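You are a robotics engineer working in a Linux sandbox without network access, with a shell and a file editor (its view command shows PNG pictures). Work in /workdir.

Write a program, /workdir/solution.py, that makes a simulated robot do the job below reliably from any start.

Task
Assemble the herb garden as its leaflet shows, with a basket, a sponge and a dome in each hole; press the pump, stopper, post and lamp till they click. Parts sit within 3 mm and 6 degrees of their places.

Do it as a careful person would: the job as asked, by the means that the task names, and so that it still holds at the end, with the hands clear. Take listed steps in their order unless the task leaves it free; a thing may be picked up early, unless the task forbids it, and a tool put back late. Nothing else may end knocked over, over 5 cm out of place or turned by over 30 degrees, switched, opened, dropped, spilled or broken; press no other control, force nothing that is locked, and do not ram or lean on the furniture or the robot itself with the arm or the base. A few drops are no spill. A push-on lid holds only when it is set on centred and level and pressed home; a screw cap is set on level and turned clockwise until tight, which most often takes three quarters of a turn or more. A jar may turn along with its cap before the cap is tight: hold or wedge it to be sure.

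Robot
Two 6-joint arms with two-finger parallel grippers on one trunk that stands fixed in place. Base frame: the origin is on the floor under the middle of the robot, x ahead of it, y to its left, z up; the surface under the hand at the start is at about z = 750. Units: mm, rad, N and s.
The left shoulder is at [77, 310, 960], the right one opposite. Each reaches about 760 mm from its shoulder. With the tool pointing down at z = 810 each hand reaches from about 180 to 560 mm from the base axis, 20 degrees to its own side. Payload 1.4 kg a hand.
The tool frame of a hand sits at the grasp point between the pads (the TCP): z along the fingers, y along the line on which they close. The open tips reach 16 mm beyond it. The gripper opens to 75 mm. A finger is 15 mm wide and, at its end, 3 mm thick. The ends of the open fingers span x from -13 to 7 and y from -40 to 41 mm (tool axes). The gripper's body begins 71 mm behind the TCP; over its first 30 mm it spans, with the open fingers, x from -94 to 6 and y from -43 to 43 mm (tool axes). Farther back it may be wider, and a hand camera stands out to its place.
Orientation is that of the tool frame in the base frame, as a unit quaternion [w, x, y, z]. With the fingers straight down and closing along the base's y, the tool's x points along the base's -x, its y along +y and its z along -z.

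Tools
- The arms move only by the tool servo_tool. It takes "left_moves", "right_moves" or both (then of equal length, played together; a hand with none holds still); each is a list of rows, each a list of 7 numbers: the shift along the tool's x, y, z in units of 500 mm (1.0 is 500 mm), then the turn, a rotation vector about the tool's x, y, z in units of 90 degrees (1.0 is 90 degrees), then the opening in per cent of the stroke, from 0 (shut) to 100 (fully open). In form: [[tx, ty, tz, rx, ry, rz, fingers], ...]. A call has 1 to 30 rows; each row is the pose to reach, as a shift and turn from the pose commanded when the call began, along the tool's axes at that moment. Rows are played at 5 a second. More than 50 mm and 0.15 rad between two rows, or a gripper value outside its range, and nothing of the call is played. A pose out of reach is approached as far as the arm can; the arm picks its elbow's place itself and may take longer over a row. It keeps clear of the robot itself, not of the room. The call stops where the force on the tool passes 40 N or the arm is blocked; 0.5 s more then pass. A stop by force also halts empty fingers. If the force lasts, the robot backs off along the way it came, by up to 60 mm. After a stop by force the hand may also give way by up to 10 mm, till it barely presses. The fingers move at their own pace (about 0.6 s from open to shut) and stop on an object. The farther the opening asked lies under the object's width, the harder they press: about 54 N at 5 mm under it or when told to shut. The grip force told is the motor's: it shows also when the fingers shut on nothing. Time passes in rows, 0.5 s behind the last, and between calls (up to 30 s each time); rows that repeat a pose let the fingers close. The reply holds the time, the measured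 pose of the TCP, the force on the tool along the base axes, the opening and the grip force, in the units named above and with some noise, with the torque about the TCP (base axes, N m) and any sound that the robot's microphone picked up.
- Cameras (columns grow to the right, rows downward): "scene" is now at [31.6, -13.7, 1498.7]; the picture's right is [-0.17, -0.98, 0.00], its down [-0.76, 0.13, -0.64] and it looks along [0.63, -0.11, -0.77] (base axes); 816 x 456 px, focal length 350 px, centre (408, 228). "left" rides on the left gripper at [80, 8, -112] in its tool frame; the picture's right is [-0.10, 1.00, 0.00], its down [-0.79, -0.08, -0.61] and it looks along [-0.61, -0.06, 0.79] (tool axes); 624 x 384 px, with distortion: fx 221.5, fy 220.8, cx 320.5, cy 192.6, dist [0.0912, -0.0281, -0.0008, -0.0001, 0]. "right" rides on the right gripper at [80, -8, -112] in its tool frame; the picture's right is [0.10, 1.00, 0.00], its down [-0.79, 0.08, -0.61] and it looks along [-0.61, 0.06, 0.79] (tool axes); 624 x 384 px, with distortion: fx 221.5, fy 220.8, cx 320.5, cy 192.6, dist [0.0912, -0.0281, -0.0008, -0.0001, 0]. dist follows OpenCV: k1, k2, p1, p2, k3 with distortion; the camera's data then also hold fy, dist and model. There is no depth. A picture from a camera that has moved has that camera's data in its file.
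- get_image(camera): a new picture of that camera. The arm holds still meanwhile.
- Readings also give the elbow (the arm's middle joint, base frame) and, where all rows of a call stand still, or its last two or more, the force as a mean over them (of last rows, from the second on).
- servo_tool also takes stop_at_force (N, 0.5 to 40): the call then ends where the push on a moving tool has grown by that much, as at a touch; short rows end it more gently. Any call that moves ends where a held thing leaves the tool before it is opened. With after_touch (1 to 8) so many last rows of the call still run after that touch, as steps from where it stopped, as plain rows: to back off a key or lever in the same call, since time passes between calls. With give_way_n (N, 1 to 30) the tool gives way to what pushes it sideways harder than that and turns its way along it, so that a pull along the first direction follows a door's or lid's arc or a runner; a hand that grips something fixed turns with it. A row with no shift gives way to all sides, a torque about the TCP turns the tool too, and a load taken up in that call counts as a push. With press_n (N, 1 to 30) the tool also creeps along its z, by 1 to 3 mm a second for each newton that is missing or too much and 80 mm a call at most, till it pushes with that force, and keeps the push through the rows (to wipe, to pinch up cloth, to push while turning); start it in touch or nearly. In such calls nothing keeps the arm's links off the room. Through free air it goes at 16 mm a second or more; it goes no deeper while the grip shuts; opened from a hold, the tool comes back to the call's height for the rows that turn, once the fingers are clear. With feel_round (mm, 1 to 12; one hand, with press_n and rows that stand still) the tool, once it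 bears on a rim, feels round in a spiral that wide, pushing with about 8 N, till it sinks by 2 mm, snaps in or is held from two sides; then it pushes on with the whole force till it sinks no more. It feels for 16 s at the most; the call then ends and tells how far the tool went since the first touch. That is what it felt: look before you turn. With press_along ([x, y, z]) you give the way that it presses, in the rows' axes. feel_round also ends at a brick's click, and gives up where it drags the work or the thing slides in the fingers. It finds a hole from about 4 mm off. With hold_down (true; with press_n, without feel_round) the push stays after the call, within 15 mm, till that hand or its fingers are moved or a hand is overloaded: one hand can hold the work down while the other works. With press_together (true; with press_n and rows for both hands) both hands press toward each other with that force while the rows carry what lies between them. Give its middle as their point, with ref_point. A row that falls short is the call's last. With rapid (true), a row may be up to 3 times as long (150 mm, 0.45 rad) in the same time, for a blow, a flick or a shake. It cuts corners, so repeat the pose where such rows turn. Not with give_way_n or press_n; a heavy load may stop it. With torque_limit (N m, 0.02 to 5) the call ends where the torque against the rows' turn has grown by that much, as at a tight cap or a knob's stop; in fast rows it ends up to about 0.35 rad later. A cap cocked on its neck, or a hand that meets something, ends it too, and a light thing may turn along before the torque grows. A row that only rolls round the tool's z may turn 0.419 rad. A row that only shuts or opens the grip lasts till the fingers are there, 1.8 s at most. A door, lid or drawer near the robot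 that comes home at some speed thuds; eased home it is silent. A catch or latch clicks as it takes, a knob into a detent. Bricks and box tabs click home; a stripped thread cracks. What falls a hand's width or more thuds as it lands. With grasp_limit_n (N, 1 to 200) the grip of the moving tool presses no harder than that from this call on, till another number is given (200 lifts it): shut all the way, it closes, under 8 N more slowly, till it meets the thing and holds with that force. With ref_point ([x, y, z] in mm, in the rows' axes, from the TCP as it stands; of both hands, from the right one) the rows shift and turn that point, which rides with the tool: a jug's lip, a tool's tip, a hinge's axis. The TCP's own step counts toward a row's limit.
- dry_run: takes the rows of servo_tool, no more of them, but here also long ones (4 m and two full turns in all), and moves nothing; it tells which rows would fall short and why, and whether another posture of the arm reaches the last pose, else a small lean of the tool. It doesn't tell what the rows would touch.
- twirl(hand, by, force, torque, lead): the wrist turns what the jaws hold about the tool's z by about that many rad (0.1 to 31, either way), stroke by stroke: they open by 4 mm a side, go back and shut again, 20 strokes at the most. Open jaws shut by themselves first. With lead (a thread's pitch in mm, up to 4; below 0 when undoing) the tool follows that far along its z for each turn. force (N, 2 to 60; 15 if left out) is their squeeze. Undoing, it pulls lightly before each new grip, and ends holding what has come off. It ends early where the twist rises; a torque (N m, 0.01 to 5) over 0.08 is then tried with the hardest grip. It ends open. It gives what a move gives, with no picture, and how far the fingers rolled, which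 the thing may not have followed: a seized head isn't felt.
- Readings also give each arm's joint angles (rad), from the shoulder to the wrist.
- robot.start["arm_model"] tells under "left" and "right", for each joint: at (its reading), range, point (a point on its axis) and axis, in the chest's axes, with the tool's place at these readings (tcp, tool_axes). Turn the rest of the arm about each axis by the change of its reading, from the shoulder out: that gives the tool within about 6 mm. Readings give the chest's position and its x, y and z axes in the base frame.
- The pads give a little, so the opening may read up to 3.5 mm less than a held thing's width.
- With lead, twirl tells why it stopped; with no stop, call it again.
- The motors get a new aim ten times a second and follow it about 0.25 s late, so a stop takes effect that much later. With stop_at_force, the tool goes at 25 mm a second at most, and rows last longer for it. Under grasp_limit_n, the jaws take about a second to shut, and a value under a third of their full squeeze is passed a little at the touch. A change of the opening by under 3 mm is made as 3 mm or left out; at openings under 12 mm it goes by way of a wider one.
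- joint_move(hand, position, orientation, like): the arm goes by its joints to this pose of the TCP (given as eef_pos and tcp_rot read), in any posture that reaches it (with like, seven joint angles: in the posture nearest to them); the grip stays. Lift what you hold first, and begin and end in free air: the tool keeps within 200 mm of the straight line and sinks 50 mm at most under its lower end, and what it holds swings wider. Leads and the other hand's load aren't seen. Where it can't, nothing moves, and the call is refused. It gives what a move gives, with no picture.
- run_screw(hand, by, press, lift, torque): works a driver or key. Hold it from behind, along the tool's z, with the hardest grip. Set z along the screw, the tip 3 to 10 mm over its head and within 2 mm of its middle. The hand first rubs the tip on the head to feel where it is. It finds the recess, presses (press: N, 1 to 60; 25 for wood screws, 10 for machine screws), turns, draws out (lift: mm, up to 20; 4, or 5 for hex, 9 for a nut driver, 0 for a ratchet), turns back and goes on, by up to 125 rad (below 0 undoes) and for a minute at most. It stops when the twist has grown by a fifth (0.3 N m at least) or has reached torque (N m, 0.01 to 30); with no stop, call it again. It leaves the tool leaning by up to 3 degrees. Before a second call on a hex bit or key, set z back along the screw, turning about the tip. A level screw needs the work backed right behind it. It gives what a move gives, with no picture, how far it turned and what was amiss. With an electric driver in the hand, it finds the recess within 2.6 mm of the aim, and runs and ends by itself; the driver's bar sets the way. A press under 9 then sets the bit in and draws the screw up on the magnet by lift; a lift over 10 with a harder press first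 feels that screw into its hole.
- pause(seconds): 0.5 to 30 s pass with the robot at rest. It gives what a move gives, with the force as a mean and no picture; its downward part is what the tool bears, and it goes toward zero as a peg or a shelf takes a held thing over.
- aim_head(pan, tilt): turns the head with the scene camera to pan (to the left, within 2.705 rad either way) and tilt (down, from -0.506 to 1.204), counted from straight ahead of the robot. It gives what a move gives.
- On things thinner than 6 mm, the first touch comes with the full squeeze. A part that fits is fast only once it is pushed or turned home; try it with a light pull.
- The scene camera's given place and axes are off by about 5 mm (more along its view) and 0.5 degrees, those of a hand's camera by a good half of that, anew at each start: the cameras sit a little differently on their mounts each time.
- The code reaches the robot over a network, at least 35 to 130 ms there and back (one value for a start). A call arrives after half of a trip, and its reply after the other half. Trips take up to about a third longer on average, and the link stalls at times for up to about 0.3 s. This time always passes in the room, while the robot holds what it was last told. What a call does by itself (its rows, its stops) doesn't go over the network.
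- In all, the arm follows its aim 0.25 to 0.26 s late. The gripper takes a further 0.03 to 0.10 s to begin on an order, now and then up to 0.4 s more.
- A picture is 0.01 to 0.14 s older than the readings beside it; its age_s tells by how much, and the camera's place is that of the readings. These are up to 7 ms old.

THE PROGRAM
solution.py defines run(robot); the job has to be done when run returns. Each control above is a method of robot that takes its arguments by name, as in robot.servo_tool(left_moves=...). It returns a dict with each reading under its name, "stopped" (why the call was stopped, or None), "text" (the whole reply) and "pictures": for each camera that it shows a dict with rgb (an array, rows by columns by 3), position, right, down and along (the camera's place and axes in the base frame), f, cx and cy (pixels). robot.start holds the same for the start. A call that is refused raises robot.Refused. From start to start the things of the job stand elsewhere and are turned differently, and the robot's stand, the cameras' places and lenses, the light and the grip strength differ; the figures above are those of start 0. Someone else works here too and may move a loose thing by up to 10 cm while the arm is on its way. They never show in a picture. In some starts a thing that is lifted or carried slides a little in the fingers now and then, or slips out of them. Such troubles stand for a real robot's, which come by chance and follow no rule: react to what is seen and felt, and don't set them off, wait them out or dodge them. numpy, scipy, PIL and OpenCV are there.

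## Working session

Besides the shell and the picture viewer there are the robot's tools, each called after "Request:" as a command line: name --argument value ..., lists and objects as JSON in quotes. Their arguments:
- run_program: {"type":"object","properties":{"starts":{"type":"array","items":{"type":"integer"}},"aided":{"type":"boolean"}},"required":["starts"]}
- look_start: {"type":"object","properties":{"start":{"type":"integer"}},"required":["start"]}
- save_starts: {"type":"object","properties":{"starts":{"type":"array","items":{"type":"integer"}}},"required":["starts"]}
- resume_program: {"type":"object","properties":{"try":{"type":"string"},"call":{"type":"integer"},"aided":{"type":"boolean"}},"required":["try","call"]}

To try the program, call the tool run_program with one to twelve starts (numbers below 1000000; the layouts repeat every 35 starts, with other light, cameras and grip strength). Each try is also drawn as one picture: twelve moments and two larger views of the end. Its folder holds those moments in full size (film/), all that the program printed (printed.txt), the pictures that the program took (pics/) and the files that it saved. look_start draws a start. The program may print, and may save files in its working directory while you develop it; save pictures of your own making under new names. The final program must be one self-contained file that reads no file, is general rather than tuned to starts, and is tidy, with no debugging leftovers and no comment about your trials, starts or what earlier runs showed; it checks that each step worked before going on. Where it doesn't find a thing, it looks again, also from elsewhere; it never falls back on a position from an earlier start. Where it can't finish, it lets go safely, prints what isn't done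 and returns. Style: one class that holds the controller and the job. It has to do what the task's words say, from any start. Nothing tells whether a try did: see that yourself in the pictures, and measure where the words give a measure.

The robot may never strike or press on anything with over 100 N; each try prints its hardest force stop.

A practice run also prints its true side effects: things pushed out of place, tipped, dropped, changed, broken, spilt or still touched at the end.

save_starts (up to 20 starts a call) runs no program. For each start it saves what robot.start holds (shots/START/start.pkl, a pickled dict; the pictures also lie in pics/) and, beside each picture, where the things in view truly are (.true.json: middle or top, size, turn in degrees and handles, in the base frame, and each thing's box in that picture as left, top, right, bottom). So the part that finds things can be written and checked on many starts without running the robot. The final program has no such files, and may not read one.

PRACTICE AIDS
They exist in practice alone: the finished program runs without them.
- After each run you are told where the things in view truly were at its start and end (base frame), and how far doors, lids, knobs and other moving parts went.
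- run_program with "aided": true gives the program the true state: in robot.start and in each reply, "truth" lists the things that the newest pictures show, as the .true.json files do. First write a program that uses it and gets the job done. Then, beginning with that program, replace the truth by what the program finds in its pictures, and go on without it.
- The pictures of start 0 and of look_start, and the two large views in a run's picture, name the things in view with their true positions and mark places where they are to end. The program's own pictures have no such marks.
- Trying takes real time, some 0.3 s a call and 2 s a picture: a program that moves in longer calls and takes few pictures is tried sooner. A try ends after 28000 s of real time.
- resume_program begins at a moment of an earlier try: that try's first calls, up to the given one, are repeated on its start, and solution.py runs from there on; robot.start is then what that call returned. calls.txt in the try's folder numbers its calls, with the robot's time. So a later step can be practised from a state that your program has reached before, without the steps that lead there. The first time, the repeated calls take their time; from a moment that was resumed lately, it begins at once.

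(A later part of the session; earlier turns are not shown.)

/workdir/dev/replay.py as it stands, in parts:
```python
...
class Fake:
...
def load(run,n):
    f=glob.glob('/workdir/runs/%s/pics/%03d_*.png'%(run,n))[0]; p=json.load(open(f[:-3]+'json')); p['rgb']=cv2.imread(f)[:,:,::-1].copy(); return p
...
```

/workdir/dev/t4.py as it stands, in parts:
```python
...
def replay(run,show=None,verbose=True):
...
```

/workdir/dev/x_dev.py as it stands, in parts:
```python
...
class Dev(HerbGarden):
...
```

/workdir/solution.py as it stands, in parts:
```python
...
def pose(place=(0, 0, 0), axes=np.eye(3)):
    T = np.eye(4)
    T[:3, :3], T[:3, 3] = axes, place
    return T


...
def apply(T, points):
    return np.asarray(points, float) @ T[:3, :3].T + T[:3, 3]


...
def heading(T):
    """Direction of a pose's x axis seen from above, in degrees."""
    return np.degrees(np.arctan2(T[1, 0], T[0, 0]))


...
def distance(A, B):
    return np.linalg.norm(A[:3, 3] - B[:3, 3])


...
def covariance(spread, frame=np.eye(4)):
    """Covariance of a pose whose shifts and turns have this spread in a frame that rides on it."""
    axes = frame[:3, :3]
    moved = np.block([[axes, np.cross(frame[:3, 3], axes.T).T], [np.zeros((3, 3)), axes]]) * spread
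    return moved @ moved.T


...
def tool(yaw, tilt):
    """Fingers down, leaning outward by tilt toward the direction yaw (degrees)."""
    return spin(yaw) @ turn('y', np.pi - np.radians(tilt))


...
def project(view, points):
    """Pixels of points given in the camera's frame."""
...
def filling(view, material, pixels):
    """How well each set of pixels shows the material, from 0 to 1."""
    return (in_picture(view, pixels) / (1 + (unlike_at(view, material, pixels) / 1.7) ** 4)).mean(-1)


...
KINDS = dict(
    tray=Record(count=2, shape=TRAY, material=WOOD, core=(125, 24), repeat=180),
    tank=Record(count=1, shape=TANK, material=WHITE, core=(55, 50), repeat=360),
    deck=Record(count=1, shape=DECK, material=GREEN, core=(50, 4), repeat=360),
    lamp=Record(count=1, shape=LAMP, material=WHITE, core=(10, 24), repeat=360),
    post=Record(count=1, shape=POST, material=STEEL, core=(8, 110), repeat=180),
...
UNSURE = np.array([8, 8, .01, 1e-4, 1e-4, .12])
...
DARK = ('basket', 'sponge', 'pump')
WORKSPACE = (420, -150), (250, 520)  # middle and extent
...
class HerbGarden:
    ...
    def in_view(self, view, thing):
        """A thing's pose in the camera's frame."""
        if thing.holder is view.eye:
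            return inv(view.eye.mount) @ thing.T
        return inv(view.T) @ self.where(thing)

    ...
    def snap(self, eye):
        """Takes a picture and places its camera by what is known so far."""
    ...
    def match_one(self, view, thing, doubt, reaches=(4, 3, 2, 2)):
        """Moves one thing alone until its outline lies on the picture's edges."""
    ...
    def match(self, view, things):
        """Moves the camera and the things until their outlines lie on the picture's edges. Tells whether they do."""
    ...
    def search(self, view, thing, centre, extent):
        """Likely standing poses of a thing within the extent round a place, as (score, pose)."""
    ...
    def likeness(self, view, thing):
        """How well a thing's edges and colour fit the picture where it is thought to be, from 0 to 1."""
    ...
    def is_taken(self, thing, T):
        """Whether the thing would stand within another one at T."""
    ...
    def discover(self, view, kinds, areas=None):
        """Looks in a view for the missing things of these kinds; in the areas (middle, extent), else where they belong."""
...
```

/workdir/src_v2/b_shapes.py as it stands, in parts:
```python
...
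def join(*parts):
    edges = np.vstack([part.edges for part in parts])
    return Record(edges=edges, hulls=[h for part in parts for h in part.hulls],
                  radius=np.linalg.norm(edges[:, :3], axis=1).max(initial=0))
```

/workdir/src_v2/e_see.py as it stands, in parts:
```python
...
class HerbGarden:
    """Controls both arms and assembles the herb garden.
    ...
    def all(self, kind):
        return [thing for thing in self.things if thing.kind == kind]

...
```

```bash
cd /workdir; cat dev/x_dev.py dev/x_1.py; cat dev/pm.py; cat dev/ed.py; ls runs/031_start229/pics | grep png | tr '\n' ' ' | cut -c1-200; wc -l runs/031_start229/calls.txt
```

```text
import pickle,time,os,traceback,re,copy
np.set_printoptions(suppress=True,linewidth=170,precision=1)
class Rec:
    def __init__(s,r): s.r=r; s.start=r.start; s.log=[]; s.looks=[]; s.Refused=r.Refused; s.truth=r.start.get('truth')
    def __getattr__(s,n):
        def f(**k):
            o=getattr(s.r,n)(**k); c=dict(o)
            if o.get('truth'): s.truth=o['truth']
            c['pictures']={a:{**p,'rgb':cv2.imencode('.png',p['rgb'])[1]} for a,p in (o.get('pictures') or {}).items()}
            s.log.append((n,k,c)); return o
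        return f
def overlay(g,v,sc=2):
    im=cv2.resize(np.clip(v.rgb,0,255).astype(np.uint8)[:,:,::-1],None,fx=sc,fy=sc,interpolation=cv2.INTER_CUBIC); im=(255*(im/255.)**.8).astype(np.uint8); cov=g.covers(v)
    for t in g.things:
        l=g.trace(v,t,g.in_view(v,t),cov)
        for u in l.pixels: cv2.circle(im,tuple(np.round(((u+.5)*sc-.5)*8).astype(int)),6,(0,0,255),-1,cv2.LINE_AA,3)
        if len(l.pixels): cv2.putText(im,'%s%.2f'%(t.kind[:2],t.match or 0),tuple((l.pixels.mean(0)*sc).astype(int)),0,.4,(0,255,255),1)
    return im
CENTRE=dict(tank=(0,15,48.5),pump=(0,0,21),deck=(0,0,13.5),stopper=(0,0,10),basket=(0,0,24),sponge=(0,0,27.5),dome=(0,0,18),post=(0,0,91),lamp=(0,-46.3,14))
LOG=open('dev.txt','w')
def say(*a): print(*a,file=LOG,flush=True)
def tw(x): return '[%5.1f %5.1f %5.1f | %4.1f %4.1f %4.1f]'%(*x[:3],*np.degrees(x[3:]))
class Dev(HerbGarden):
    def n(s): return len(s.robot.log)+getattr(s,'base',0)
    def note(s,what,arm=None,goal=None,point=PINCH):
        if arm is None: return say('%3d %s'%(s.n(),what))
        r=s.reading; snd=[r.get('heard','')]
        say('%3d %-10s'%(s.n(),what),arm.name[0],tw(s.miss(arm,goal,point)),'F',np.array(r[arm.name+'_force']),'op %.1f'%s.opening(arm),r['stopped'] or '',*snd,s.err(arm.held))
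    def true(s,t):
        c=apply(s.where(t),CENTRE[t.kind]); m=[np.array(x['centre']) for x in s.robot.truth or [] if t.kind==x['name'].split()[-1] or t.kind=='lamp' and 'lamp' in x['name'] and 'post' not in x['name']]
        return min([c-x for x in m],key=np.linalg.norm) if m else None
    def err(s,t):
        if t is None or not s.robot.truth or t is s.tank: return ''
        a,b=s.true(t),s.true(s.tank)
        return '' if a is None or b is None else 'ERR %s'%(a-b)
    def astray(s,v,t,k=1):
        r=super().astray(v,t,k); say('    true seat-part',s.err(t)); return r
    def send(s,arm,joints,grip=None,**o):
        try: super().send(arm,joints,grip,**o)
        finally:
            if s.reading.get('heard'): say('%3d HEARD'%s.n(),repr(s.reading['heard']))
            if s.reading['stopped']: say('%3d STOP'%s.n(),s.reading['stopped'])
            if 'of reach' in s.reading['text']: say('%3d REACH'%s.n(),s.reading['text'].split('of reach')[1][30:150].replace('\n',' '))
    def refit(s,v,t,sp,fr):
        b=t.T; l=s.likeness(v,t); ok=super().refit(v,t,sp,fr)
        if ok: say('%3d REFIT'%s.n(),t.kind,'%.2f -> %.2f'%(l,s.likeness(v,t)),tw(to_twist(inv(b@fr)@t.T@fr)))
        return ok
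    def find(s,v,t,c):
        ok=super().find(v,t,c); say('%3d  find'%s.n(),t.kind,('%.2f %s %.0f/%.0f'%(t.match,t.T[:3,3],heading(t.T),lean(t.T))) if ok else 'none'); return ok
    def discover(s,v,kinds,areas=None):
        t=time.time(); super().discover(v,kinds,areas); cv2.imwrite('v%03d.jpg'%(s.n()+1000),overlay(s,v),[1,85]); say('    discover %.1fs'%(time.time()-t))
    def match(s,v,things):
        held=v.eye.held or s.last_arm.held; b=held and s.where(held); h0=v.T; bt=held and held.T; ok=super().match(v,things)
        cv2.imwrite('v%03d.jpg'%s.n(),overlay(s,v),[1,85])
        s.robot.looks.append(Record(n=len(s.robot.log),eye=v.eye.name,T=v.T,ok=ok,mount=getattr(v.eye,'mount',None),opening=getattr(v,'opening',0),q=getattr(v,'q',None),gains=np.mean(v.eye.gains,0),
            things=[Record(i=i,kind=t.kind,ep=getattr(t,'ep',0),T=s.in_view(v,t),match=t.match,held=t.holder is v.eye,seated=t.holder is s.tank and t.holder is not None,plain=t.shape is KINDS[t.kind].shape) for i,t in enumerate(s.kit) if among(t,s.things)]))
        d=np.r_[v.T[:3,3]-h0[:3,3],to_twist(v.T@inv(h0))[3:]]
        say('%3d  look'%s.n(),v.eye.name[0],'' if ok else 'FAILED',tw(d),('held %s %.2f w%s'%(tw(to_twist(inv(PINCH)@held.T@inv(bt)@PINCH)),held.match or 0,(s.where(held)-b)[:3,3])) if held else '',
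            ' '.join('%s%02d'%(t.kind[:2],100*t.match) for t in s.things if t.match is not None and (t.match<.45 or t.kind=='tank' or t.holder is not None)))
        return ok
    def forget(s,t,d): t.ep=getattr(t,'ep',0)+1; super().forget(t,d)
    def plan(s,thing,target):
        t=time.time(); p=super().plan(thing,target)
        if p: 
            A=s.where(thing)@p.grasp; B=target@p.turn@p.grasp
            say('%3d PLAN'%s.n(),thing.kind,p.arm.name,'at',s.where(thing)[:3,3],'to',target[:3,3],'yaw %.0f -> %.0f tilt %.0f %.0f'%(wrap(heading(A)+180),wrap(heading(B)+180),180-lean(A),180-lean(B)),'aside %d %.1fs'%(p.aside,time.time()-t))
        else: say('NO PLAN',thing.kind)
        return p
    def fit(s,kind,base,seats):
        s.todo=(kind,len(seats)); s.free=seats; s.save(kind); super().fit(kind,base,seats)
    def plan_press(s,t):
        a,T=super().plan_press(t); A=s.where(t)@T; say('%3d PRESS'%s.n(),t.kind,a.name,'yaw %.0f tilt %.0f'%(wrap(heading(A)+180),180-lean(A))); return a,T
    def save(s,name):
        r=s.robot; s.robot=None; d=dict(s.__dict__); d.pop('survey',0); s.robot=r; d['base']=s.n(); pickle.dump(d,open('state_%d_%s.pkl'%(s.n(),name),'wb'))
    def load(s,f):
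        r=s.robot; s.__dict__.update(pickle.load(open(f,'rb'))); s.robot=r; s.reading={**s.reading,**r.start}
        for t in s.kit:
            k=KINDS[t.kind]; near=[x for x in (k.shape,RACKED.get(t.kind),COVERED_TANK if t.kind=='tank' else None) if x is not None]
            t.shape=min(near,key=lambda x:abs(len(x.edges)-len(t.shape.edges))+100*abs(len(x.hulls)-len(t.shape.hulls)))
        for t in s.kit:
            if t.place is not None: t.place.seat=min([x for k,_,xs in STEPS if k==t.kind for x in xs],key=lambda x:np.abs(x-t.place.seat).sum())
        s.survey=lambda:None
    def __getstate__(s): return s.__dict__
def run(robot):
    r=Rec(robot); g=Dev(r)
    try: job(g)
    except Exception: traceback.print_exc(file=LOG); traceback.print_exc()
    LOG.flush(); pickle.dump((robot.start,r.log),open('log.pkl','wb')); pickle.dump(r.looks,open('looks.pkl','wb'))
def job(g):
    g.assemble()
    g.overview()
import sys,glob,cv2,numpy as np
d='/workdir/runs/'+sys.argv[1]+'/pics/'; tiles=[]
for n in sys.argv[2].split(','):
    f=glob.glob(d+'%03d_*.png'%int(n))[0]; im=cv2.imread(f); 
    im=im[30:330,130:510] if 'scene' not in f else cv2.resize(im,(380,300))
    im=cv2.resize(im,None,fx=1.15,fy=1.15,interpolation=cv2.INTER_CUBIC); im=(255*(im/255.)**.6).astype(np.uint8)
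    cv2.putText(im,n,(4,20),0,.7,(0,255,255),2); tiles.append(im)
while len(tiles)%3: tiles.append(np.zeros_like(tiles[0]))
cv2.imwrite('m.png',np.vstack([np.hstack(tiles[i:i+3]) for i in range(0,len(tiles),3)]))
def sub(f,a,b,n=1):
    f='/workdir/src/'+{'a':'a_geometry','b':'b_shapes','c':'c_camera','d':'d_kit','e':'e_see','f':'f_move','g':'g_hands','h':'h_job'}.get(f,f)+'.py'
    s=open(f).read(); assert s.count(a)>=1,(f,a); open(f,'w').write(s.replace(a,b,n))
def between(f,a,b,new):
    f='/workdir/src/'+{'a':'a_geometry','b':'b_shapes','c':'c_camera','d':'d_kit','e':'e_see','f':'f_move','g':'g_hands','h':'h_job'}.get(f,f)+'.py'
    s=open(f).read(); i=s.index(a); j=s.index(b,i) if b else len(s); open(f,'w').write(s[:i]+new+s[j:])
000_left.png 000_right.png 000_scene.png 004_scene.png 005_scene.png 008_left.png 012_right.png 016_left.png 021_right.png 025_left.png 028_left.png 032_right.png 035_right.png 040_left.png 042_left.p
493 runs/031_start229/calls.txt
```

```bash
cd /workdir/dev; ls ../runs/031_start229/pics | grep png | tail -52 | tr '\n' ' '; echo; sed -n 953,1094p ../solution.py
```

```text
353_left.png 358_left.png 360_left.png 366_left.png 368_left.png 371_left.png 373_left.png 378_left.png 383_right.png 388_right.png 390_right.png 392_right.png 400_right.png 402_right.png 407_right.png 409_right.png 411_right.png 416_right.png 418_scene.png 420_left.png 422_left.png 426_left.png 428_scene.png 430_right.png 434_right.png 436_right.png 440_right.png 442_right.png 448_right.png 458_right.png 461_left.png 463_left.png 468_left.png 471_left.png 475_left.png 485_left.png 487_left.png 489_scene.png 490_scene.png 493_right.png 497_scene.png 500_right.png 504_scene.png 507_right.png 511_scene.png 514_right.png 518_scene.png 521_right.png 525_scene.png 528_right.png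 532_scene.png 535_right.png 
    # ----------------------------------------------------------------------------- moving

    def send(self, arm, joints, grip=None, **options):
        """Plays a list of joint aims, a row each. A stop or a lost load raises an error."""
        arm.grip, self.last_moved = arm.grip if grip is None else grip, arm
        for start in range(0, len(joints), 30):
            poses = [forward(arm.sign, q) for q in joints[start:start + 30]]
            rows = [[*(to_twist(inv(arm.command) @ T) / ROW_UNITS).tolist(), arm.grip / .75] for T in poses]
            self.reading = self.robot.servo_tool(**{arm.name + '_moves': rows}, **options)
            heard, stopped, short = self.reading.get('heard', ''), self.reading['stopped'], 'out of reach' in self.reading['text']
            self.clicks += heard.count('snap') - heard.count('pop')
            arm.command = self.read_pose(arm) if stopped or short else poses[-1]
            if arm.held is not None and self.opening(arm) < arm.hold - 7:
                kind = arm.held.kind
                self.loosen(arm.held, None)
                raise RuntimeError(f'the {kind} slipped out of the fingers')
            if stopped or distance(arm.command, poses[-1]) > 25:
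                raise RuntimeError(stopped or 'a pose is out of reach')

    def aim(self, arm):
        return backward(arm.sign, arm.command)

    def rows_through(self, arm, corners, pace=35):
        """Joint aims from the present one through the corners, eased in and out, about pace mm apart."""
        corners = np.array([self.aim(arm), *corners])
        fine = np.vstack([np.linspace(a, b, 8, endpoint=False) for a, b in zip(corners, corners[1:])] + [corners[-1:]])
        poses = [forward(arm.sign, q) for q in fine]
        steps = [to_twist(inv(A) @ B) for A, B in zip(poses, poses[1:])]
        length = np.cumsum([0] + [max(np.linalg.norm(s[:3]), 330 * np.linalg.norm(s[3:]), 1e-6) for s in steps])
        speeds = np.ones(int(length[-1] / pace) + 3)
        speeds[[0, -1]], speeds[-2] = .4, .75
        marks = np.cumsum(speeds) / speeds.sum() * length[-1]
        return list(np.transpose([np.interp(marks, length, column) for column in fine.T]))

    def line_to(self, arm, goal):
        """Moves the tool straight to a pose and shakes it to rest there."""
        start = self.true_pose(arm, self.aim(arm))
        way = to_twist(inv(start) @ goal)
        corners = [self.joints_for(arm, start @ from_twist(way * share)) for share in (.25, .5, .75, 1)]
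        self.send_shaking(arm, self.rows_through(arm, corners, 12))

    def send_shaking(self, arm, rows, **options):
        """Plays the rows and ends with a fading tremor that frees the joints from their friction."""
        tremor = [rows[-1] + (-1) ** k * size * TREMOR for k, size in enumerate(np.linspace(1.8, .3, 8))]
        self.send(arm, rows + tremor + rows[-1:], **options)
        arm.command = arm.command @ from_twist(.7 * to_twist(inv(arm.command) @ self.read_pose(arm)))

    def glide(self, arm, goal, exact=False):
        """Moves the tool straight to a pose without a tremor, each joint's aim leading by its friction."""
        start = self.hand(arm)
        way = to_twist(inv(start) @ goal)
        count = int(max(np.linalg.norm(way[:3]), 200 * np.linalg.norm(way[3:])) / 10) + 2
        rows = [self.joints_for(arm, start @ from_twist(way * share))
                for share in np.sin(np.arange(1, count + 1) / count * np.pi / 2)]
        sense = np.clip((rows[-1] - self.joints(arm)) / .004, -1, 1)
        self.send(arm, [q + .85 * FRICTION * sense for q in rows])
        if exact and abs(self.miss(arm, goal)[2]) > 1.2:
            short = rows[-1] - self.joints(arm)
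            self.send(arm, [self.aim(arm) + short * (short * sense > 0)] * 2)

    def rise(self, arm, height=40):
        self.glide(arm, shift(z=height) @ self.hand(arm))

    def miss(self, arm, goal, point=PINCH):
        """How far a frame that rides on the tool is from where it would be at the goal, in the base's axes."""
        here, there = self.hand(arm) @ point, goal @ point
        return np.r_[here[:3, 3] - there[:3, 3], to_twist(here @ inv(there))[3:]]

    def settle(self, arm, goal, play, point=PINCH):
        """Brings the hand to rest at the goal, within the play unless something holds it up."""
        clicks = self.clicks
        for attempt in range(5):
            miss = self.miss(arm, goal, point)
            there = np.hypot(*miss[:2]) < play and abs(miss[2]) < 3 and np.linalg.norm(miss[3:]) < .015
            if there or self.clicks > clicks or attempt > 1 and miss[2] > HELD_UP:
                break
            self.line_to(arm, goal)

    def relax(self, arm):
        """Takes the strain off an arm by aiming at where it is."""
        self.send(arm, self.rows_through(arm, [self.joints(arm)], 15))

    def squeeze(self, arm, opening, force=200):
        self.send(arm, [self.aim(arm)] * 2, grip=opening, grasp_limit_n=force)

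    def room(self, arm, T, opening, load=None, ignore=()):
        """Least gap between the hand at T, with a load given as (thing, pose in the tool's frame), and all else."""
        fingers = [(FINGER_POINTS + (0, opening / 2, 0)) * (1, side, 1) for side in (-1, 1)]
        carried = [] if load is None else [apply(load[1], load[0].shape.edges[::4, :3])]
        points = apply(T, np.vstack([BODY_POINTS, CAMERA_POINTS, *fingers, *carried]))
        told = forward(arm.sign, self.joints_for(arm, T))
        gaps = [(points[:, 2] - self.floor(points, rims=True)).min(), clearance(points, [ROBOT_PLATE]),
                clearance(apply(told, BODY_POINTS), [ROBOT_PLATE]) - 31,
                np.hypot(*(apply(told, CAMERA_POINTS) - shoulder(arm.sign)).T[:2]).min() - 72,
                (self.back_edge() + .2 * (points[:, 2] - TABLE) - points[:, 0]).min()]
        if not among(self.other(arm), ignore):
            gaps.append(clearance(apply(inv(self.hand(self.other(arm))), points), HAND.hulls) - 15)
        for thing in self.things:
            if thing.shape.hulls and thing is not arm.held and not among(thing, ignore):
                local = apply(inv(self.where(thing)), points)
                local = local[np.linalg.norm(local, axis=1) < thing.shape.radius + 40]
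                if len(local):
                    gaps.append(clearance(local, thing.shape.hulls))
        return min(gaps)

    def back_edge(self):
        """The leaflet and other things stand behind the trays; the hands keep in front of them."""
        return max([tray.T[0, 3] + 185 for tray in self.all('tray')], default=np.inf)

    def raised(self, arm, T, height):
        """Joints for a pose lifted to the height, and drawn in toward the shoulder as far as that takes."""
        inward = unit((shoulder(arm.sign) - T[:3, 3]) * (1, 1, 0))
        for pull in range(0, 300, 15):
            q = self.joints_for(arm, pose(pull * inward + (0, 0, max(0, height - T[2, 3]))) @ T)
            if leeway(q) > .05:
                return q
        return self.joints_for(arm, T)

    def travel(self, arm, goal, shake=False, **options):
        """Takes the hand to a pose by the lowest way that keeps it and its load clear of everything."""
        start, load = self.hand(arm), arm.held and (arm.held, arm.held.T)
        opening = self.opening(arm) if load else max(self.opening(arm), options.get('grip', 0))
        ends, best = [(T, self.room(arm, T, opening, load) - 2) for T in (start, goal)], (-np.inf, None)

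        def slack(T):
            return self.room(arm, T, opening, load) - min(25, *[gap + .25 * distance(T, end) for end, gap in ends])
        for height in (0, 860, 890, 920, 950, 990, 1030, 1070):
            corners = [self.raised(arm, T, height) for T in (start, goal) if T[2, 3] < height] + [self.joints_for(arm, goal)]
            least = min(slack(self.true_pose(arm, q)) for q in self.rows_through(arm, corners, 20)[1:])
            best = max(best, (least - height / 1000, corners), key=first)
            if least >= 0:
                break
        (self.send_shaking if shake else self.send)(arm, self.rows_through(arm, best[1], 28 if load else 38), **options)

    def park(self, arm):
        goal = pose((150, -560 * arm.sign, 1010)) @ tool(-60 * arm.sign, 8)
        if distance(self.hand(arm), goal) > 60:
            self.travel(arm, goal)

    def use(self, arm):
        """Clears the other arm out of the way of this one."""
        self.park(self.other(arm))
```

```bash
cd /workdir/dev; cat > full.py <<'EOF'
import sys,glob,cv2,numpy as np
d='/workdir/runs/'+sys.argv[1]+'/pics/'; tiles=[]
for n in sys.argv[2].split(','):
    f=glob.glob(d+'%03d_*.png'%int(n))[0]; im=cv2.resize(cv2.imread(f),(624,384)); im=(255*(im/255.)**.7).astype(np.uint8)
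    cv2.putText(im,n,(4,20),0,.7,(0,255,255),2); tiles.append(im)
while len(tiles)%2: tiles.append(np.zeros_like(tiles[0]))
cv2.imwrite('m.png',np.vstack([np.hstack(tiles[i:i+2]) for i in range(0,len(tiles),2)]))
EOF
python3 full.py 031_start229 5,490,493,497,500,507
```

```text
(no output)
```

View /workdir/dev/m.png

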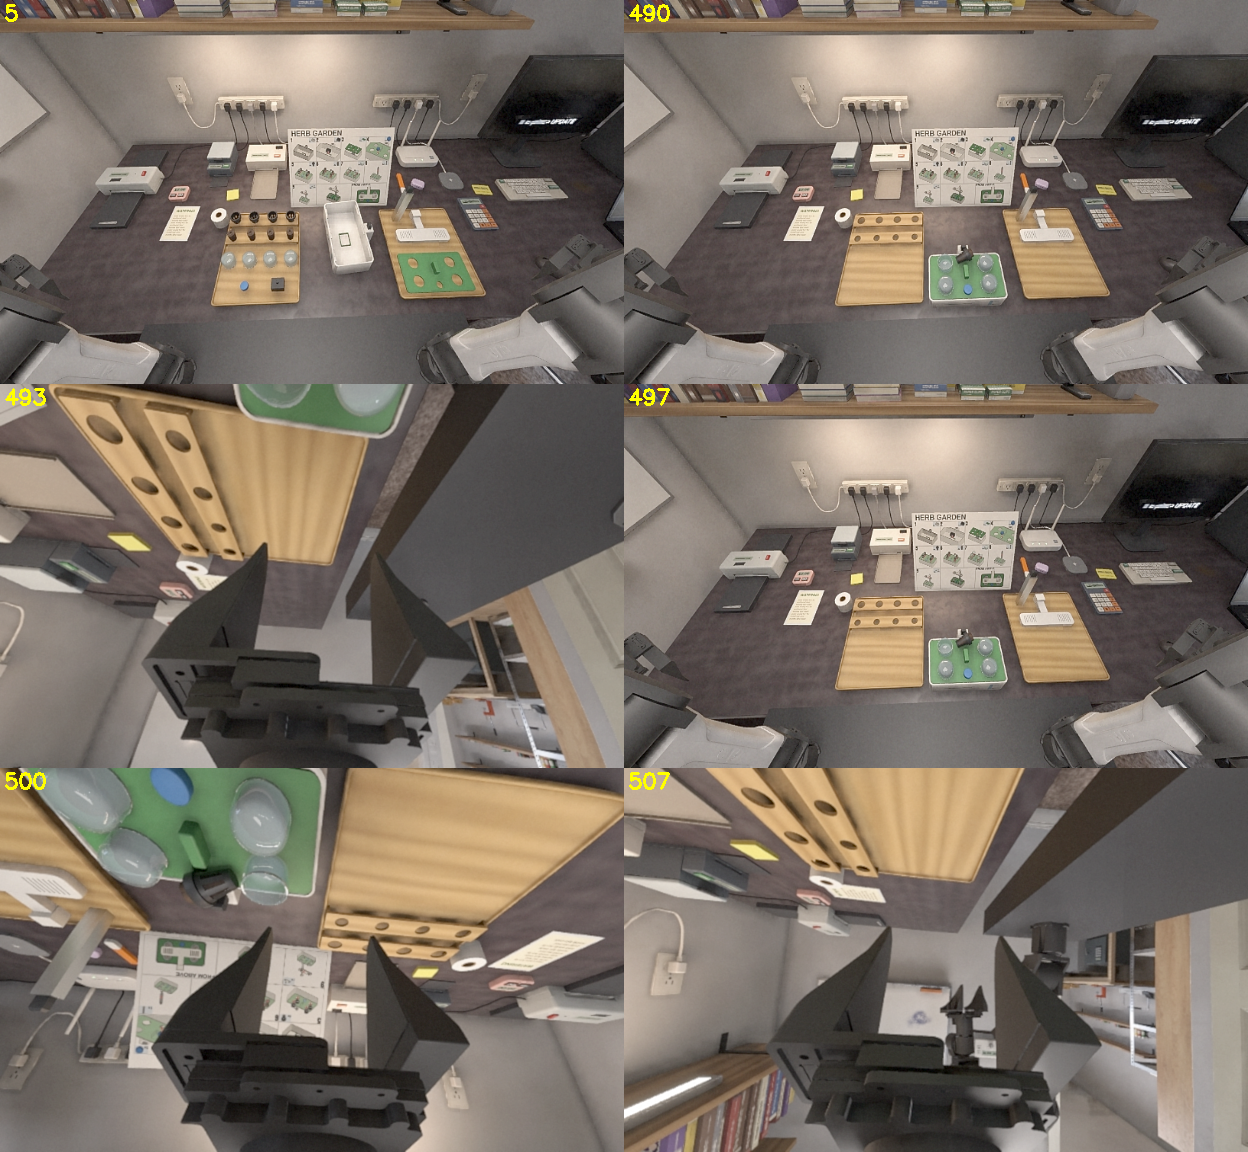

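```bash
cd /workdir/dev; cat > ps.py <<'EOF'
import sys
sys.argv=sys.argv[:1]+sys.argv[1:]
exec(open('/workdir/dev/replay.py').read().split("if __name__")[0])
R=sys.argv[1]
start=pickle.load(open(glob.glob('/workdir/runs/030_start221/log.pkl')[0],'rb'))[0]
g=Dev(Fake(dict(start))); g.robot.truth=None
for arm in g.arms:
    T=pose((150, -560 * arm.sign, 1010)) @ tool(-60 * arm.sign, 8); x,y,z,w=Rotation.from_matrix(T[:3,:3]).as_quat()
    g.reading={**g.reading,arm.name+'_eef_pos':T[:3,3],arm.name+'_tcp_rot':[w,x,y,z]}
n=int(sys.argv[2]); g.robot.pic=load(R,n)
scene=g.snap(g.head); g.discover(scene,[k for k in KINDS if k not in DARK]); g.match(scene,g.things)
post=[t for t in g.kit if t.kind=='post'][0]
print('post',post.T)
for area in [((498,-365),25),WORKSPACE]:
    post.T=None
    c=sorted(g.search(scene,post,*area),key=first,reverse=True)
    seen=[]
    for s,T in c:
        if any(distance(T,o)<15 for o in seen): continue
        seen.append(T); post.T=T; tk=g.is_taken(post,T); g.match_one(scene,post,covariance(UNSURE)); l=g.likeness(scene,post)
        core=project(scene,apply(g.in_view(scene,post),g.core(post)))
        print('%.2f'%s,T[:2,3],'%.0f'%heading(T),tk,'->',post.T[:2,3],'like %.2f match %.2f colour %.2f'%(l,post.match or 0,filling(scene,post.material,core)))
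        if len(seen)>6: break
EOF
python3 ps.py 031_start229 5; sed -n 196,345p ../solution.py
```

```text
  0  find tray 0.70 [ 381.3 -438.5  750. ] 90/0
  0  find tray 0.56 [383.8 173.9 750. ] 90/0
  0  find tank none
  0  find deck 0.93 [ 298.5 -438.1  774. ] -90/0
  0  find lamp 0.63 [ 507.1 -439.7  774. ] -90/0
  0  find post 0.45 [ 523.5 -360.5  774. ] 145/0
  0  find stopper 0.83 [273.  213.2 774. ] -0/0
  0  find dome 0.72 [354.2 135.9 774. ] 0/0
  0  find dome 0.71 [353.6 209.1 774. ] -0/0
  0  find dome 0.69 [352.1  64.4 774. ] 0/0
  0  find dome 0.68 [355.6 281.7 774. ] -0/0
    discover 15.4s
  0  look s  [  0.4   0.9  -1.1 | -0.1 -0.0  0.0]  po32
post [[  -0.8   -0.6   -0.   522.4]
 [   0.6   -0.8   -0.  -360. ]
 [  -0.    -0.     1.   774. ]
 [   0.     0.     0.     1. ]]
0.23 [ 522.6 -358.4] 150 False -> [ 524.  -357.6] like 0.40 match 0.32 colour 0.95
0.19 [ 504.6 -353.9] 40 False -> [ 500.9 -359.5] like 0.43 match 0.42 colour 0.65
0.17 [ 482. -381.] 60 False -> [ 482.8 -386.6] like 0.30 match 0.21 colour 0.96
0.14 [ 495.5 -390. ] 130 False -> [ 493.4 -390.4] like 0.29 match 0.22 colour 0.92
0.13 [ 491.  -340.4] 140 False -> [ 490.1 -340.8] like 0.33 match 0.29 colour 0.83
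0.13 [ 495.5 -367.5] 140 False -> [ 495.9 -363.4] like 0.37 match 0.39 colour 0.60
0.13 [ 522.6 -376.5] 90 False -> [ 522.6 -376.7] like 0.31 match 0.24 colour 0.76
0.33 [331.9  14.2] 170 False -> [332.4  13.6] like 0.45 match 0.30 colour 0.99
0.33 [315.7  14.2] 170 False -> [315.  17.] like 0.47 match 0.34 colour 0.99
0.32 [287.4  18.2] 0 False -> [287.1  17.8] like 0.49 match 0.35 colour 0.97
0.32 [271.2  14.2] 170 False -> [269.6  17.9] like 0.47 match 0.35 colour 0.96
0.31 [255.   18.2] 0 False -> [253.3  18.2] like 0.49 match 0.36 colour 0.96
0.31 [348.1  14.2] 170 False -> [349.   17.2] like 0.49 match 0.40 colour 0.98
0.30 [364.3  14.2] 170 False -> [365.4  16.8] like 0.52 match 0.48 colour 0.96
                  radius=np.linalg.norm(edges[:, :3], axis=1).max(initial=0))


# ------------------------------------------------------------------------------- pictures

EDGE_WEIGHT = .4  # neighbouring edge points share their errors
EDGE_BIAS = 1.2  # pixels by which blur and glare may swell or shrink a thing all round


def tone(rgb):
    log = np.log(rgb + 8)
    return np.stack([log.mean(-1), log[..., 0] - log[..., 1], log[..., 2] - log[..., 1]], -1)


def unlike(tones, material):
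    """How far tones lie from a material's, in units of its spread."""
    return np.sqrt(((tones - TONE[material]) / SPREAD[material]) ** 2 @ np.ones(3, np.float32))


def balance(picture):
    """Gains of red, green and blue that give the trays' wood its usual colour, or None without wood."""
    rgb = cv2.blur(picture['rgb'].astype(np.float32), (5, 5))[::3, ::3].reshape(-1, 3)
    tones = tone(rgb)
    lit, warmth = tones[:, 0] > 4.2, tones[:, 1] - tones[:, 2]
    grey = np.median(tones[lit & (warmth < np.percentile(warmth[lit], 50))], 0)
    wood = rgb[(unlike(tones - (grey - TONE[WHITE]) * (0, 1, 1), WOOD) < 2.2) & (warmth > grey[1] - grey[2] + .4)]
    return np.float32((195, 154, 99) / np.median(wood, 0)) if len(wood) > 600 else None


def read_picture(picture, gains=1):
    u, _, v = np.linalg.svd(np.array([picture['right'], picture['down'], picture['along']], float).T)
    told = pose(picture['position'], u @ v)
    rgb = cv2.GaussianBlur(picture['rgb'].astype(np.float32), (0, 0), 0.7) * gains
    tones = tone(rgb)
    return Record(rgb=rgb, far=np.array([unlike(tones, material) for material in range(len(TONE))]), told=told, T=told,
                  focal=np.array([picture['f'], picture.get('fy', picture['f'])]),
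                  centre=np.array([picture['cx'], picture['cy']]), dist=picture.get('dist', np.zeros(5)))


def project(view, points):
    """Pixels of points given in the camera's frame."""
    depth = np.maximum(points[..., 2], 1)
    x, y = points[..., 0] / depth, points[..., 1] / depth
    k1, k2, p1, p2, k3 = view.dist
    r = np.minimum(x * x + y * y, 3.0)
    gain = 1 + r * (k1 + r * (k2 + r * k3))
    return np.stack([x * gain + 2 * p1 * x * y + p2 * (r + 2 * x * x),
                     y * gain + p1 * (r + 2 * y * y) + 2 * p2 * x * y], -1) * view.focal + view.centre


def in_picture(view, pixels):
    return ((pixels > 4) & (pixels < np.array(view.rgb.shape[1::-1]) - 5)).all(-1)


def sample(image, pixels):
    grid = pixels.reshape(-1, pixels.shape[-2], 2).astype(np.float32)
    values = cv2.remap(image, grid, None, cv2.INTER_LINEAR, borderMode=cv2.BORDER_REPLICATE)
    return values.reshape(*pixels.shape[:-1], -1)


def hidden(points, eye, hulls, margin):
    """Which points lie behind one of the convex bodies, grown by the margin."""
    covered = np.zeros(len(points), bool)
    for planes in hulls:
        along = (points - eye) @ planes[:, :3].T + 1e-9
        cut = (margin - planes[:, :3] @ eye - planes[:, 3]) / along
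        covered |= np.where(along < 0, cut, 0).max(1, initial=0) < np.where(along > 0, cut, 1).min(1, initial=1)
    return covered


def clearance(points, hulls):
    """Least distance from the points to the convex bodies; negative inside."""
    return min([(points @ planes[:, :3].T + planes[:, 3]).max(1).min() for planes in hulls], default=np.inf)


def outline(view, shape, T, covers=()):
    """Edge points that show of a shape at T, with the covers (shape, pose) in the way.

    Poses are in the camera's frame. The normals are in pixels and point into the material.
    """
    edges, eye = shape.edges, inv(T)[:3, 3]
    sight = unit(eye - edges[:, :3])
    one, other = (edges[:, 6:9] * sight).sum(1), (edges[:, 9:12] * sight).sum(1)
    creased = (edges[:, 12] > 0) & (one > .15) & (other > .15)
    index = np.flatnonzero(creased | ((one > 0) != (other > 0)))
    seen = apply(T, edges[index, :3])
    index = index[(seen[:, 2] > 20) & in_picture(view, project(view, seen))]
    index = index[~hidden(edges[index, :3], eye, shape.hulls, -0.4)]
    for cover, place in covers:
        if len(index):
            back = inv(place)
            index = index[~hidden(apply(back @ T, edges[index, :3]), back[:3, 3], cover.hulls, 0.8)]
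    points, along, one, other = np.split(edges[index, :12], 4, 1)
    creased, bend = creased[index], (one * other).sum(1, keepdims=True)
    along = np.where(bend > .8, unit(np.cross(one + other, sight[index])), along)
    inward = np.where(creased[:, None], other * bend - one, -one - other)
    pixels = project(view, apply(T, points))
    normals = unit(project(view, apply(T, points + .1 * along)) - pixels)[:, ::-1] * (-1, 1)
    normals *= np.sign(((project(view, apply(T, points + .1 * inward)) - pixels) * normals).sum(1))[:, None]
    return Record(index=index, points=points, pixels=pixels, normals=normals,
                  material=np.where(creased, LIT, edges[index, 13]).astype(int))


def find_edges(view, line, reach):
    """For each outline point the offset (pixels) to the fitting edge nearby, and its weight."""
    steps = np.arange(-reach - 1.5, reach + 1.6, .5)
    across = line.pixels[:, None] + steps[:, None] * line.normals[:, None]
    along = (line.normals[:, ::-1] * (-1, 1))[:, None]
    colour = sum(sample(view.rgb, across + k * along) for k in (-1, 0, 1)) / 3
    far = unlike(tone(colour), line.material[:, None])
    contrast = np.linalg.norm(colour[:, 4:] - colour[:, :-4], axis=-1)
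    before, middle, after = contrast[:, :-2], contrast[:, 1:-1], contrast[:, 2:]
    weight = np.clip((middle - 5) / 20, 0, 1) * np.clip((far[:, :-6] - far[:, 6:]) / .2, 0, 1)
    weight *= (middle >= before) & (middle > after)
    best = np.arange(len(weight)), (weight * middle ** .3 * np.exp(-.5 * (steps[3:-3] / reach) ** 2)).argmax(1)
    curve = np.minimum(before[best] - 2 * middle[best] + after[best], -1e-6)
    return np.clip(steps[3:-3][best[1]] + .25 * (before[best] - after[best]) / curve, -reach, reach), weight[best]


def unlike_at(view, material, pixels):
    columns, rows = np.moveaxis(np.clip(pixels + .5, 0, np.array(view.rgb.shape[1::-1]) - 1).astype(int), -1, 0)
    return view.far[material, rows, columns]


def filling(view, material, pixels):
    """How well each set of pixels shows the material, from 0 to 1."""
    return (in_picture(view, pixels) / (1 + (unlike_at(view, material, pixels) / 1.7) ** 4)).mean(-1)


def agreement(view, line, pixels, gap):
    """How well the outline would fit at each set of pixels, from 0 to 1."""
    inner = unlike_at(view, line.material, pixels + gap * line.normals)
    outer = unlike_at(view, line.material, pixels - gap * line.normals)
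    alike = np.where(line.material == LIT, .5, 1 / (1 + (inner / 2.2) ** 4))
    return (alike * np.tanh(np.maximum(outer - inner, 0)) * in_picture(view, pixels)).mean(-1)


def slopes(view, line, T):
    """Pixels that each outline point moves along its normal per twist of the shape, and of the camera."""
    seen = apply(T, line.points)
    pull = np.stack([((project(view, seen + step) - line.pixels) * line.normals).sum(1)
                     for step in .01 * np.eye(3)], 1) / .01
    own = pull @ T[:3, :3]
    return np.c_[own, np.cross(line.points, own)], -np.c_[pull, np.cross(seen, pull)]


def trusted(weight, misfit, reach):
    return weight / (1 + (misfit * 2.5 / reach) ** 2) ** 2
```

```bash
cd /workdir/runs; for k in post tank lamp; do echo $k; cat 02[0-9]_*/dev.txt 030_*/dev.txt 2>/dev/null | grep " find $k" | awk '{n=($1<8)?"first":"later"; print n, $4}' | sort | uniq -c | awk '{printf "%s:%s×%s ",$2,$3,$1}'; echo; done; ls -d 0*/ | cut -c1-3 | uniq -c | tr '\n' ' '; ls ../shots | wc -l; ls ../shots/$(ls ../shots | head -1) ../shots/$(ls ../shots | head -1)/pics
```

```text
post
first:0.46×1 first:0.57×1 first:0.59×2 first:0.64×2 first:0.65×3 first:0.66×3 first:0.67×8 first:0.68×5 first:0.69×12 first:0.70×7 first:0.71×5 first:0.72×3 first:0.73×6 first:0.74×1 first:0.76×2 first:0.77×1 later:0.45×1 later:0.49×1 later:0.50×2 later:0.51×1 later:0.53×1 later:0.66×1 later:0.68×1 later:0.69×1 later:none×9 
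tank
first:0.45×1 first:0.53×1 first:0.54×3 first:0.55×7 first:0.56×3 first:0.57×5 first:0.58×5 first:0.59×2 first:0.60×10 first:0.61×6 first:0.62×6 first:0.63×5 first:0.64×4 first:0.65×1 first:0.66×2 first:0.70×1 later:0.48×1 later:0.59×1 later:0.60×1 later:0.61×1 later:0.62×1 later:0.68×2 later:0.69×1 later:0.71×1 later:0.73×1 later:none×8 
lamp
first:0.62×1 first:0.65×1 first:0.67×1 first:0.68×2 first:0.70×1 first:0.71×6 first:0.72×23 first:0.73×24 first:0.74×3 later:0.70×1 later:0.73×1 
      1 002       1 004       1 005       1 006       1 007       1 008       1 009       6 010       1 011       1 012       1 013       2 014       4 015       4 016       1 017      12 018      12 019       1 020      12 021      12 022      12 023      12 024      12 025       2 026       1 027       1 028       1 029      12 030      12 031       1 032       1 033       1 034 35
../shots/0:
pics
start.pkl

../shots/0/pics:
000_left.json
000_left.png
000_left.true.json
000_right.json
000_right.png
000_right.true.json
000_scene.json
000_scene.png
000_scene.true.json
```

```bash
cd /workdir/dev; cat > po.py <<'EOF'
# the first look of every run: what is found, against the survey's later state
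import sys
exec(open('/workdir/dev/replay.py').read().split("if __name__")[0])
from multiprocessing import Pool
start=pickle.load(open('/workdir/runs/030_start221/log.pkl','rb'))[0]
def one(d):
    R=os.path.basename(d); g=HerbGarden(Fake(dict(start)))
    for arm in g.arms:
        T=pose((150, -560 * arm.sign, 1010)) @ tool(-60 * arm.sign, 8); x,y,z,w=Rotation.from_matrix(T[:3,:3]).as_quat()
        g.reading={**g.reading,arm.name+'_eef_pos':T[:3,3],arm.name+'_tcp_rot':[w,x,y,z]}
    fs=sorted(glob.glob(d+'/pics/*_scene.png'))
    n=int(os.path.basename(fs[1])[:3]); g.robot.pic=load(R,n)
    scene=g.snap(g.head); g.discover(scene,[k for k in KINDS if k not in DARK])
    return R+' %d '%n+' '.join('%s%s'%(t.kind[:2],'--' if t.T is None else '%02d'%(100*t.match)) for t in g.kit if t.kind not in DARK)+' post '+str([np.r_[t.T[:2,3],heading(t.T)].round() for t in g.all('post')])
if __name__=='__main__':
    with Pool(4) as p:
        for l in p.imap(one,sorted(sum([glob.glob('/workdir/runs/'+a+'*') for a in sys.argv[1:]],[]))): print(l,flush=True)
EOF
nproc; OMP_NUM_THREADS=1 timeout 560 python3 po.py 025 030 031
```

```text
2
025_start200 4 tr77 tr70 ta62 de95 la73 po71 st91 do85 do84 do84 do82 post [array([ 540., -416.,   90.])]
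025_start201 4 tr72 tr66 ta62 de96 la72 po71 st93 do87 do86 do86 do84 post [array([ 500., -377.,   90.])]
025_start202 4 tr66 tr64 ta60 de96 la71 po65 st91 do81 do81 do77 do76 post [array([ 449., -414.,   90.])]
025_start203 4 tr64 tr60 ta60 de95 la71 po75 st91 do87 do84 do84 do83 post [array([ 507., -478.,   83.])]
025_start204 4 tr67 tr65 ta57 de91 la72 po67 st90 do80 do80 do78 do72 post [array([ 449., -305.,   20.])]
025_start205 4 tr72 tr63 ta62 de96 la72 po69 st92 do88 do87 do86 do84 post [array([ 548., -415.,   90.])]
025_start206 4 tr68 tr62 ta54 de94 la70 po65 st88 do84 do83 do83 do82 post [array([ 551., -325.,   98.])]
025_start207 4 tr76 tr71 ta54 de96 la71 po65 st88 do83 do82 do81 do80 post [array([ 507., -412.,   74.])]
025_start208 4 tr74 tr66 ta63 de96 la73 po76 st92 do88 do86 do85 do82 post [array([ 536., -462.,   89.])]
025_start209 4 tr76 tr63 ta61 de97 la72 po69 st91 do85 do83 do83 do81 post [array([ 502., -300.,   92.])]
025_start210 4 tr78 tr68 ta62 de97 la74 po70 st92 do88 do85 do84 do83 post [array([ 591., -379.,   89.])]
025_start211 4 tr70 tr70 ta57 de96 la71 po66 st90 do84 do84 do83 do82 post [array([ 599., -416.,   90.])]
030_start212 4 tr72 tr72 ta61 de96 la72 po70 st91 do87 do85 do85 do84 post [array([ 532., -470.,   81.])]
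030_start213 4 tr77 tr68 ta61 de97 la73 po72 st91 do88 do86 do83 do80 post [array([ 597., -268.,   99.])]
030_start214 4 tr73 tr66 ta62 de96 la72 po73 st92 do89 do87 do87 do81 post [array([ 549., -472.,   90.])]
030_start215 4 tr77 tr70 ta58 de96 la71 po67 st90 do85 do85 do83 do81 post [array([ 541., -313.,  100.])]
030_start216 4 tr68 tr66 ta55 de95 la70 po67 st88 do83 do82 do81 do80 post [array([ 613., -420.,  108.])]
030_start217 4 tr75 tr71 ta55 de95 la71 po65 st89 do85 do85 do82 do79 post [array([ 552., -266.,   99.])]
030_start218 4 tr78 tr69 ta65 de95 la73 po69 st92 do90 do84 do84 do83 post [array([ 494., -364.,   91.])]
030_start219 4 tr78 tr72 ta58 de94 la72 po73 st91 do83 do83 do82 do79 post [array([ 481., -419.,   90.])]
030_start220 4 tr77 tr63 ta58 de95 la72 po67 st91 do85 do85 do85 do84 post [array([ 543., -312.,   99.])]
030_start221 4 tr69 tr63 ta60 de95 la71 po69 st91 do86 do84 do83 do82 post [array([ 605., -428.,   90.])]
030_start222 4 tr77 tr70 ta56 de94 la72 po73 st88 do84 do83 do83 do79 post [array([ 542., -453.,   98.])]
030_start223 4 tr67 tr64 ta57 de93 la71 po67 st91 do86 do84 do84 do82 post [array([ 505., -372.,   90.])]
031_start224 4 tr76 tr64 ta64 de97 la73 po71 st92 do89 do88 do87 do85 post [array([ 552., -319.,   90.])]
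031_start225 4 tr74 tr71 ta61 de95 la72 po70 st90 do85 do85 do84 do82 post [array([ 548., -412.,   90.])]
031_start226 4 tr73 tr67 ta57 de96 la72 po67 st91 do86 do85 do84 do79 post [array([ 493., -378.,   91.])]
031_start227 4 tr65 tr60 ta58 de96 la70 po62 st91 do83 do81 do81 do80 post [array([ 457., -317.,   21.])]
031_start228 4 tr78 tr70 ta58 de96 la73 po72 st91 do87 do85 do83 do81 post [array([ 554., -356.,   89.])]
031_start229 4 tr69 tr57 ta-- de93 la62 po-- st83 do71 do71 do70 do67 post []
031_start230 4 tr78 tr70 ta65 de96 la73 po69 st92 do87 do85 do85 do82 post [array([ 505., -308.,  101.])]
031_start231 4 tr78 tr69 ta60 de96 la73 po72 st91 do87 do85 do84 do82 post [array([ 547., -409.,   90.])]
031_start232 4 tr73 tr66 ta58 de95 la72 po68 st90 do85 do83 do83 do81 post [array([ 510., -309.,  100.])]
031_start233 4 tr78 tr68 ta61 de95 la72 po70 st89 do83 do82 do81 do79 post [array([ 483., -328.,   90.])]
031_start234 4 tr76 tr66 ta58 de95 la68 po54 st88 do78 do77 do77 do76 post [array([ 492., -369.,   91.])]
031_start235 4 tr75 tr68 ta62 de96 la72 po72 st91 do85 do84 do84 do83 post [array([ 550., -408.,   90.])]
```

```bash
cd /workdir/dev; for r in 019 021 022 023 024 030; do python3 jump.py $r; done 2>&1 | cut -c1-250
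```

```text
019 123 201(in 10,0 domes): ba 1mm 10°, ba 34mm 31° | 398(in 5,4 domes): do 4mm 0°, ba 3mm 0°, do 3mm 0°
019 125 410(in 5,4 domes): sp 3mm 0°, do 3mm 0°, ba 3mm 0°
019 126 333(,4 domes): ba 3mm 0°, sp 3mm 0°, do 6mm 0°
019 128 263(,0 domes): sp 1mm 10°, ba 1mm 5°, sp 2mm 11°
021 131 368(in 5,4 domes): do 3mm 0°, sp 3mm 0°, sp 3mm 0°
021 135 393(HEARD,4 domes): sp 2mm 8° | 415(in 5,4 domes): do 3mm 0°, ba 3mm 0°, do 3mm 0° | 416(press 4,2 domes): do 3mm 0°
022 129 388(HEARD,4 domes): sp 2mm 11°
022 132 567(in 5,4 domes): ba 3mm 0°, sp 3mm 0°, do 4mm 0°
022 141 163(,0 domes): ba 2mm 30°, ba 3mm 12° | 388(HEARD,4 domes): do 5mm 0°, ba 4mm 0°, sp 4mm 1°
022 142 380(in 5,4 domes): do 3mm 0°, do 4mm 0°, do 3mm 0° | 381(press 4,2 domes): do 3mm 0°
022 143 399(press 19,4 domes): do 3mm 0°, ba 3mm 0°, sp 3mm 0°
022 144 448(in 5,4 domes): ba 3mm 0°, do 3mm 0°, sp 3mm 0° | 449(press 4,2 domes): sp 3mm 0°
022 146 212(,0 domes): sp 2mm 6°, ba 1mm 8°, ba 0mm 7°
023 151 236(,0 domes): sp 3mm 10°, ba 2mm 26°
023 153 183(,0 domes): ba 2mm 15°, ba 2mm 22°
023 156 358(HEARD,4 domes): do 59mm 91°, ba 1mm 15°, sp 3mm 22°
024 159 362(,4 domes): sp 1mm 106°, do 58mm 1°, ba 1mm 48°
024 162 310(in 2,3 domes): ba 26mm 15°, sp 28mm 18°, do 57mm 8° | 483(,2 domes): ba 8mm 8°, sp 7mm 9°, do 10mm 7° | 542(,1 domes): ba 3mm 1°, sp 4mm 2°, do 4mm 0°
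030 217 178(,0 domes): ba 2mm 15°, ba 0mm 16° | 179(,0 domes): ba 1mm 8° | 238(,0 domes): sp 2mm 5°, ba 1mm 47°
030 218 136(,0 domes): ba 1mm 88°
030 221 147(,0 domes): ba 1mm 5°
030 222 305(,3 domes): sp 4mm 25°, ba 4mm 12°, do 3mm 3°
```

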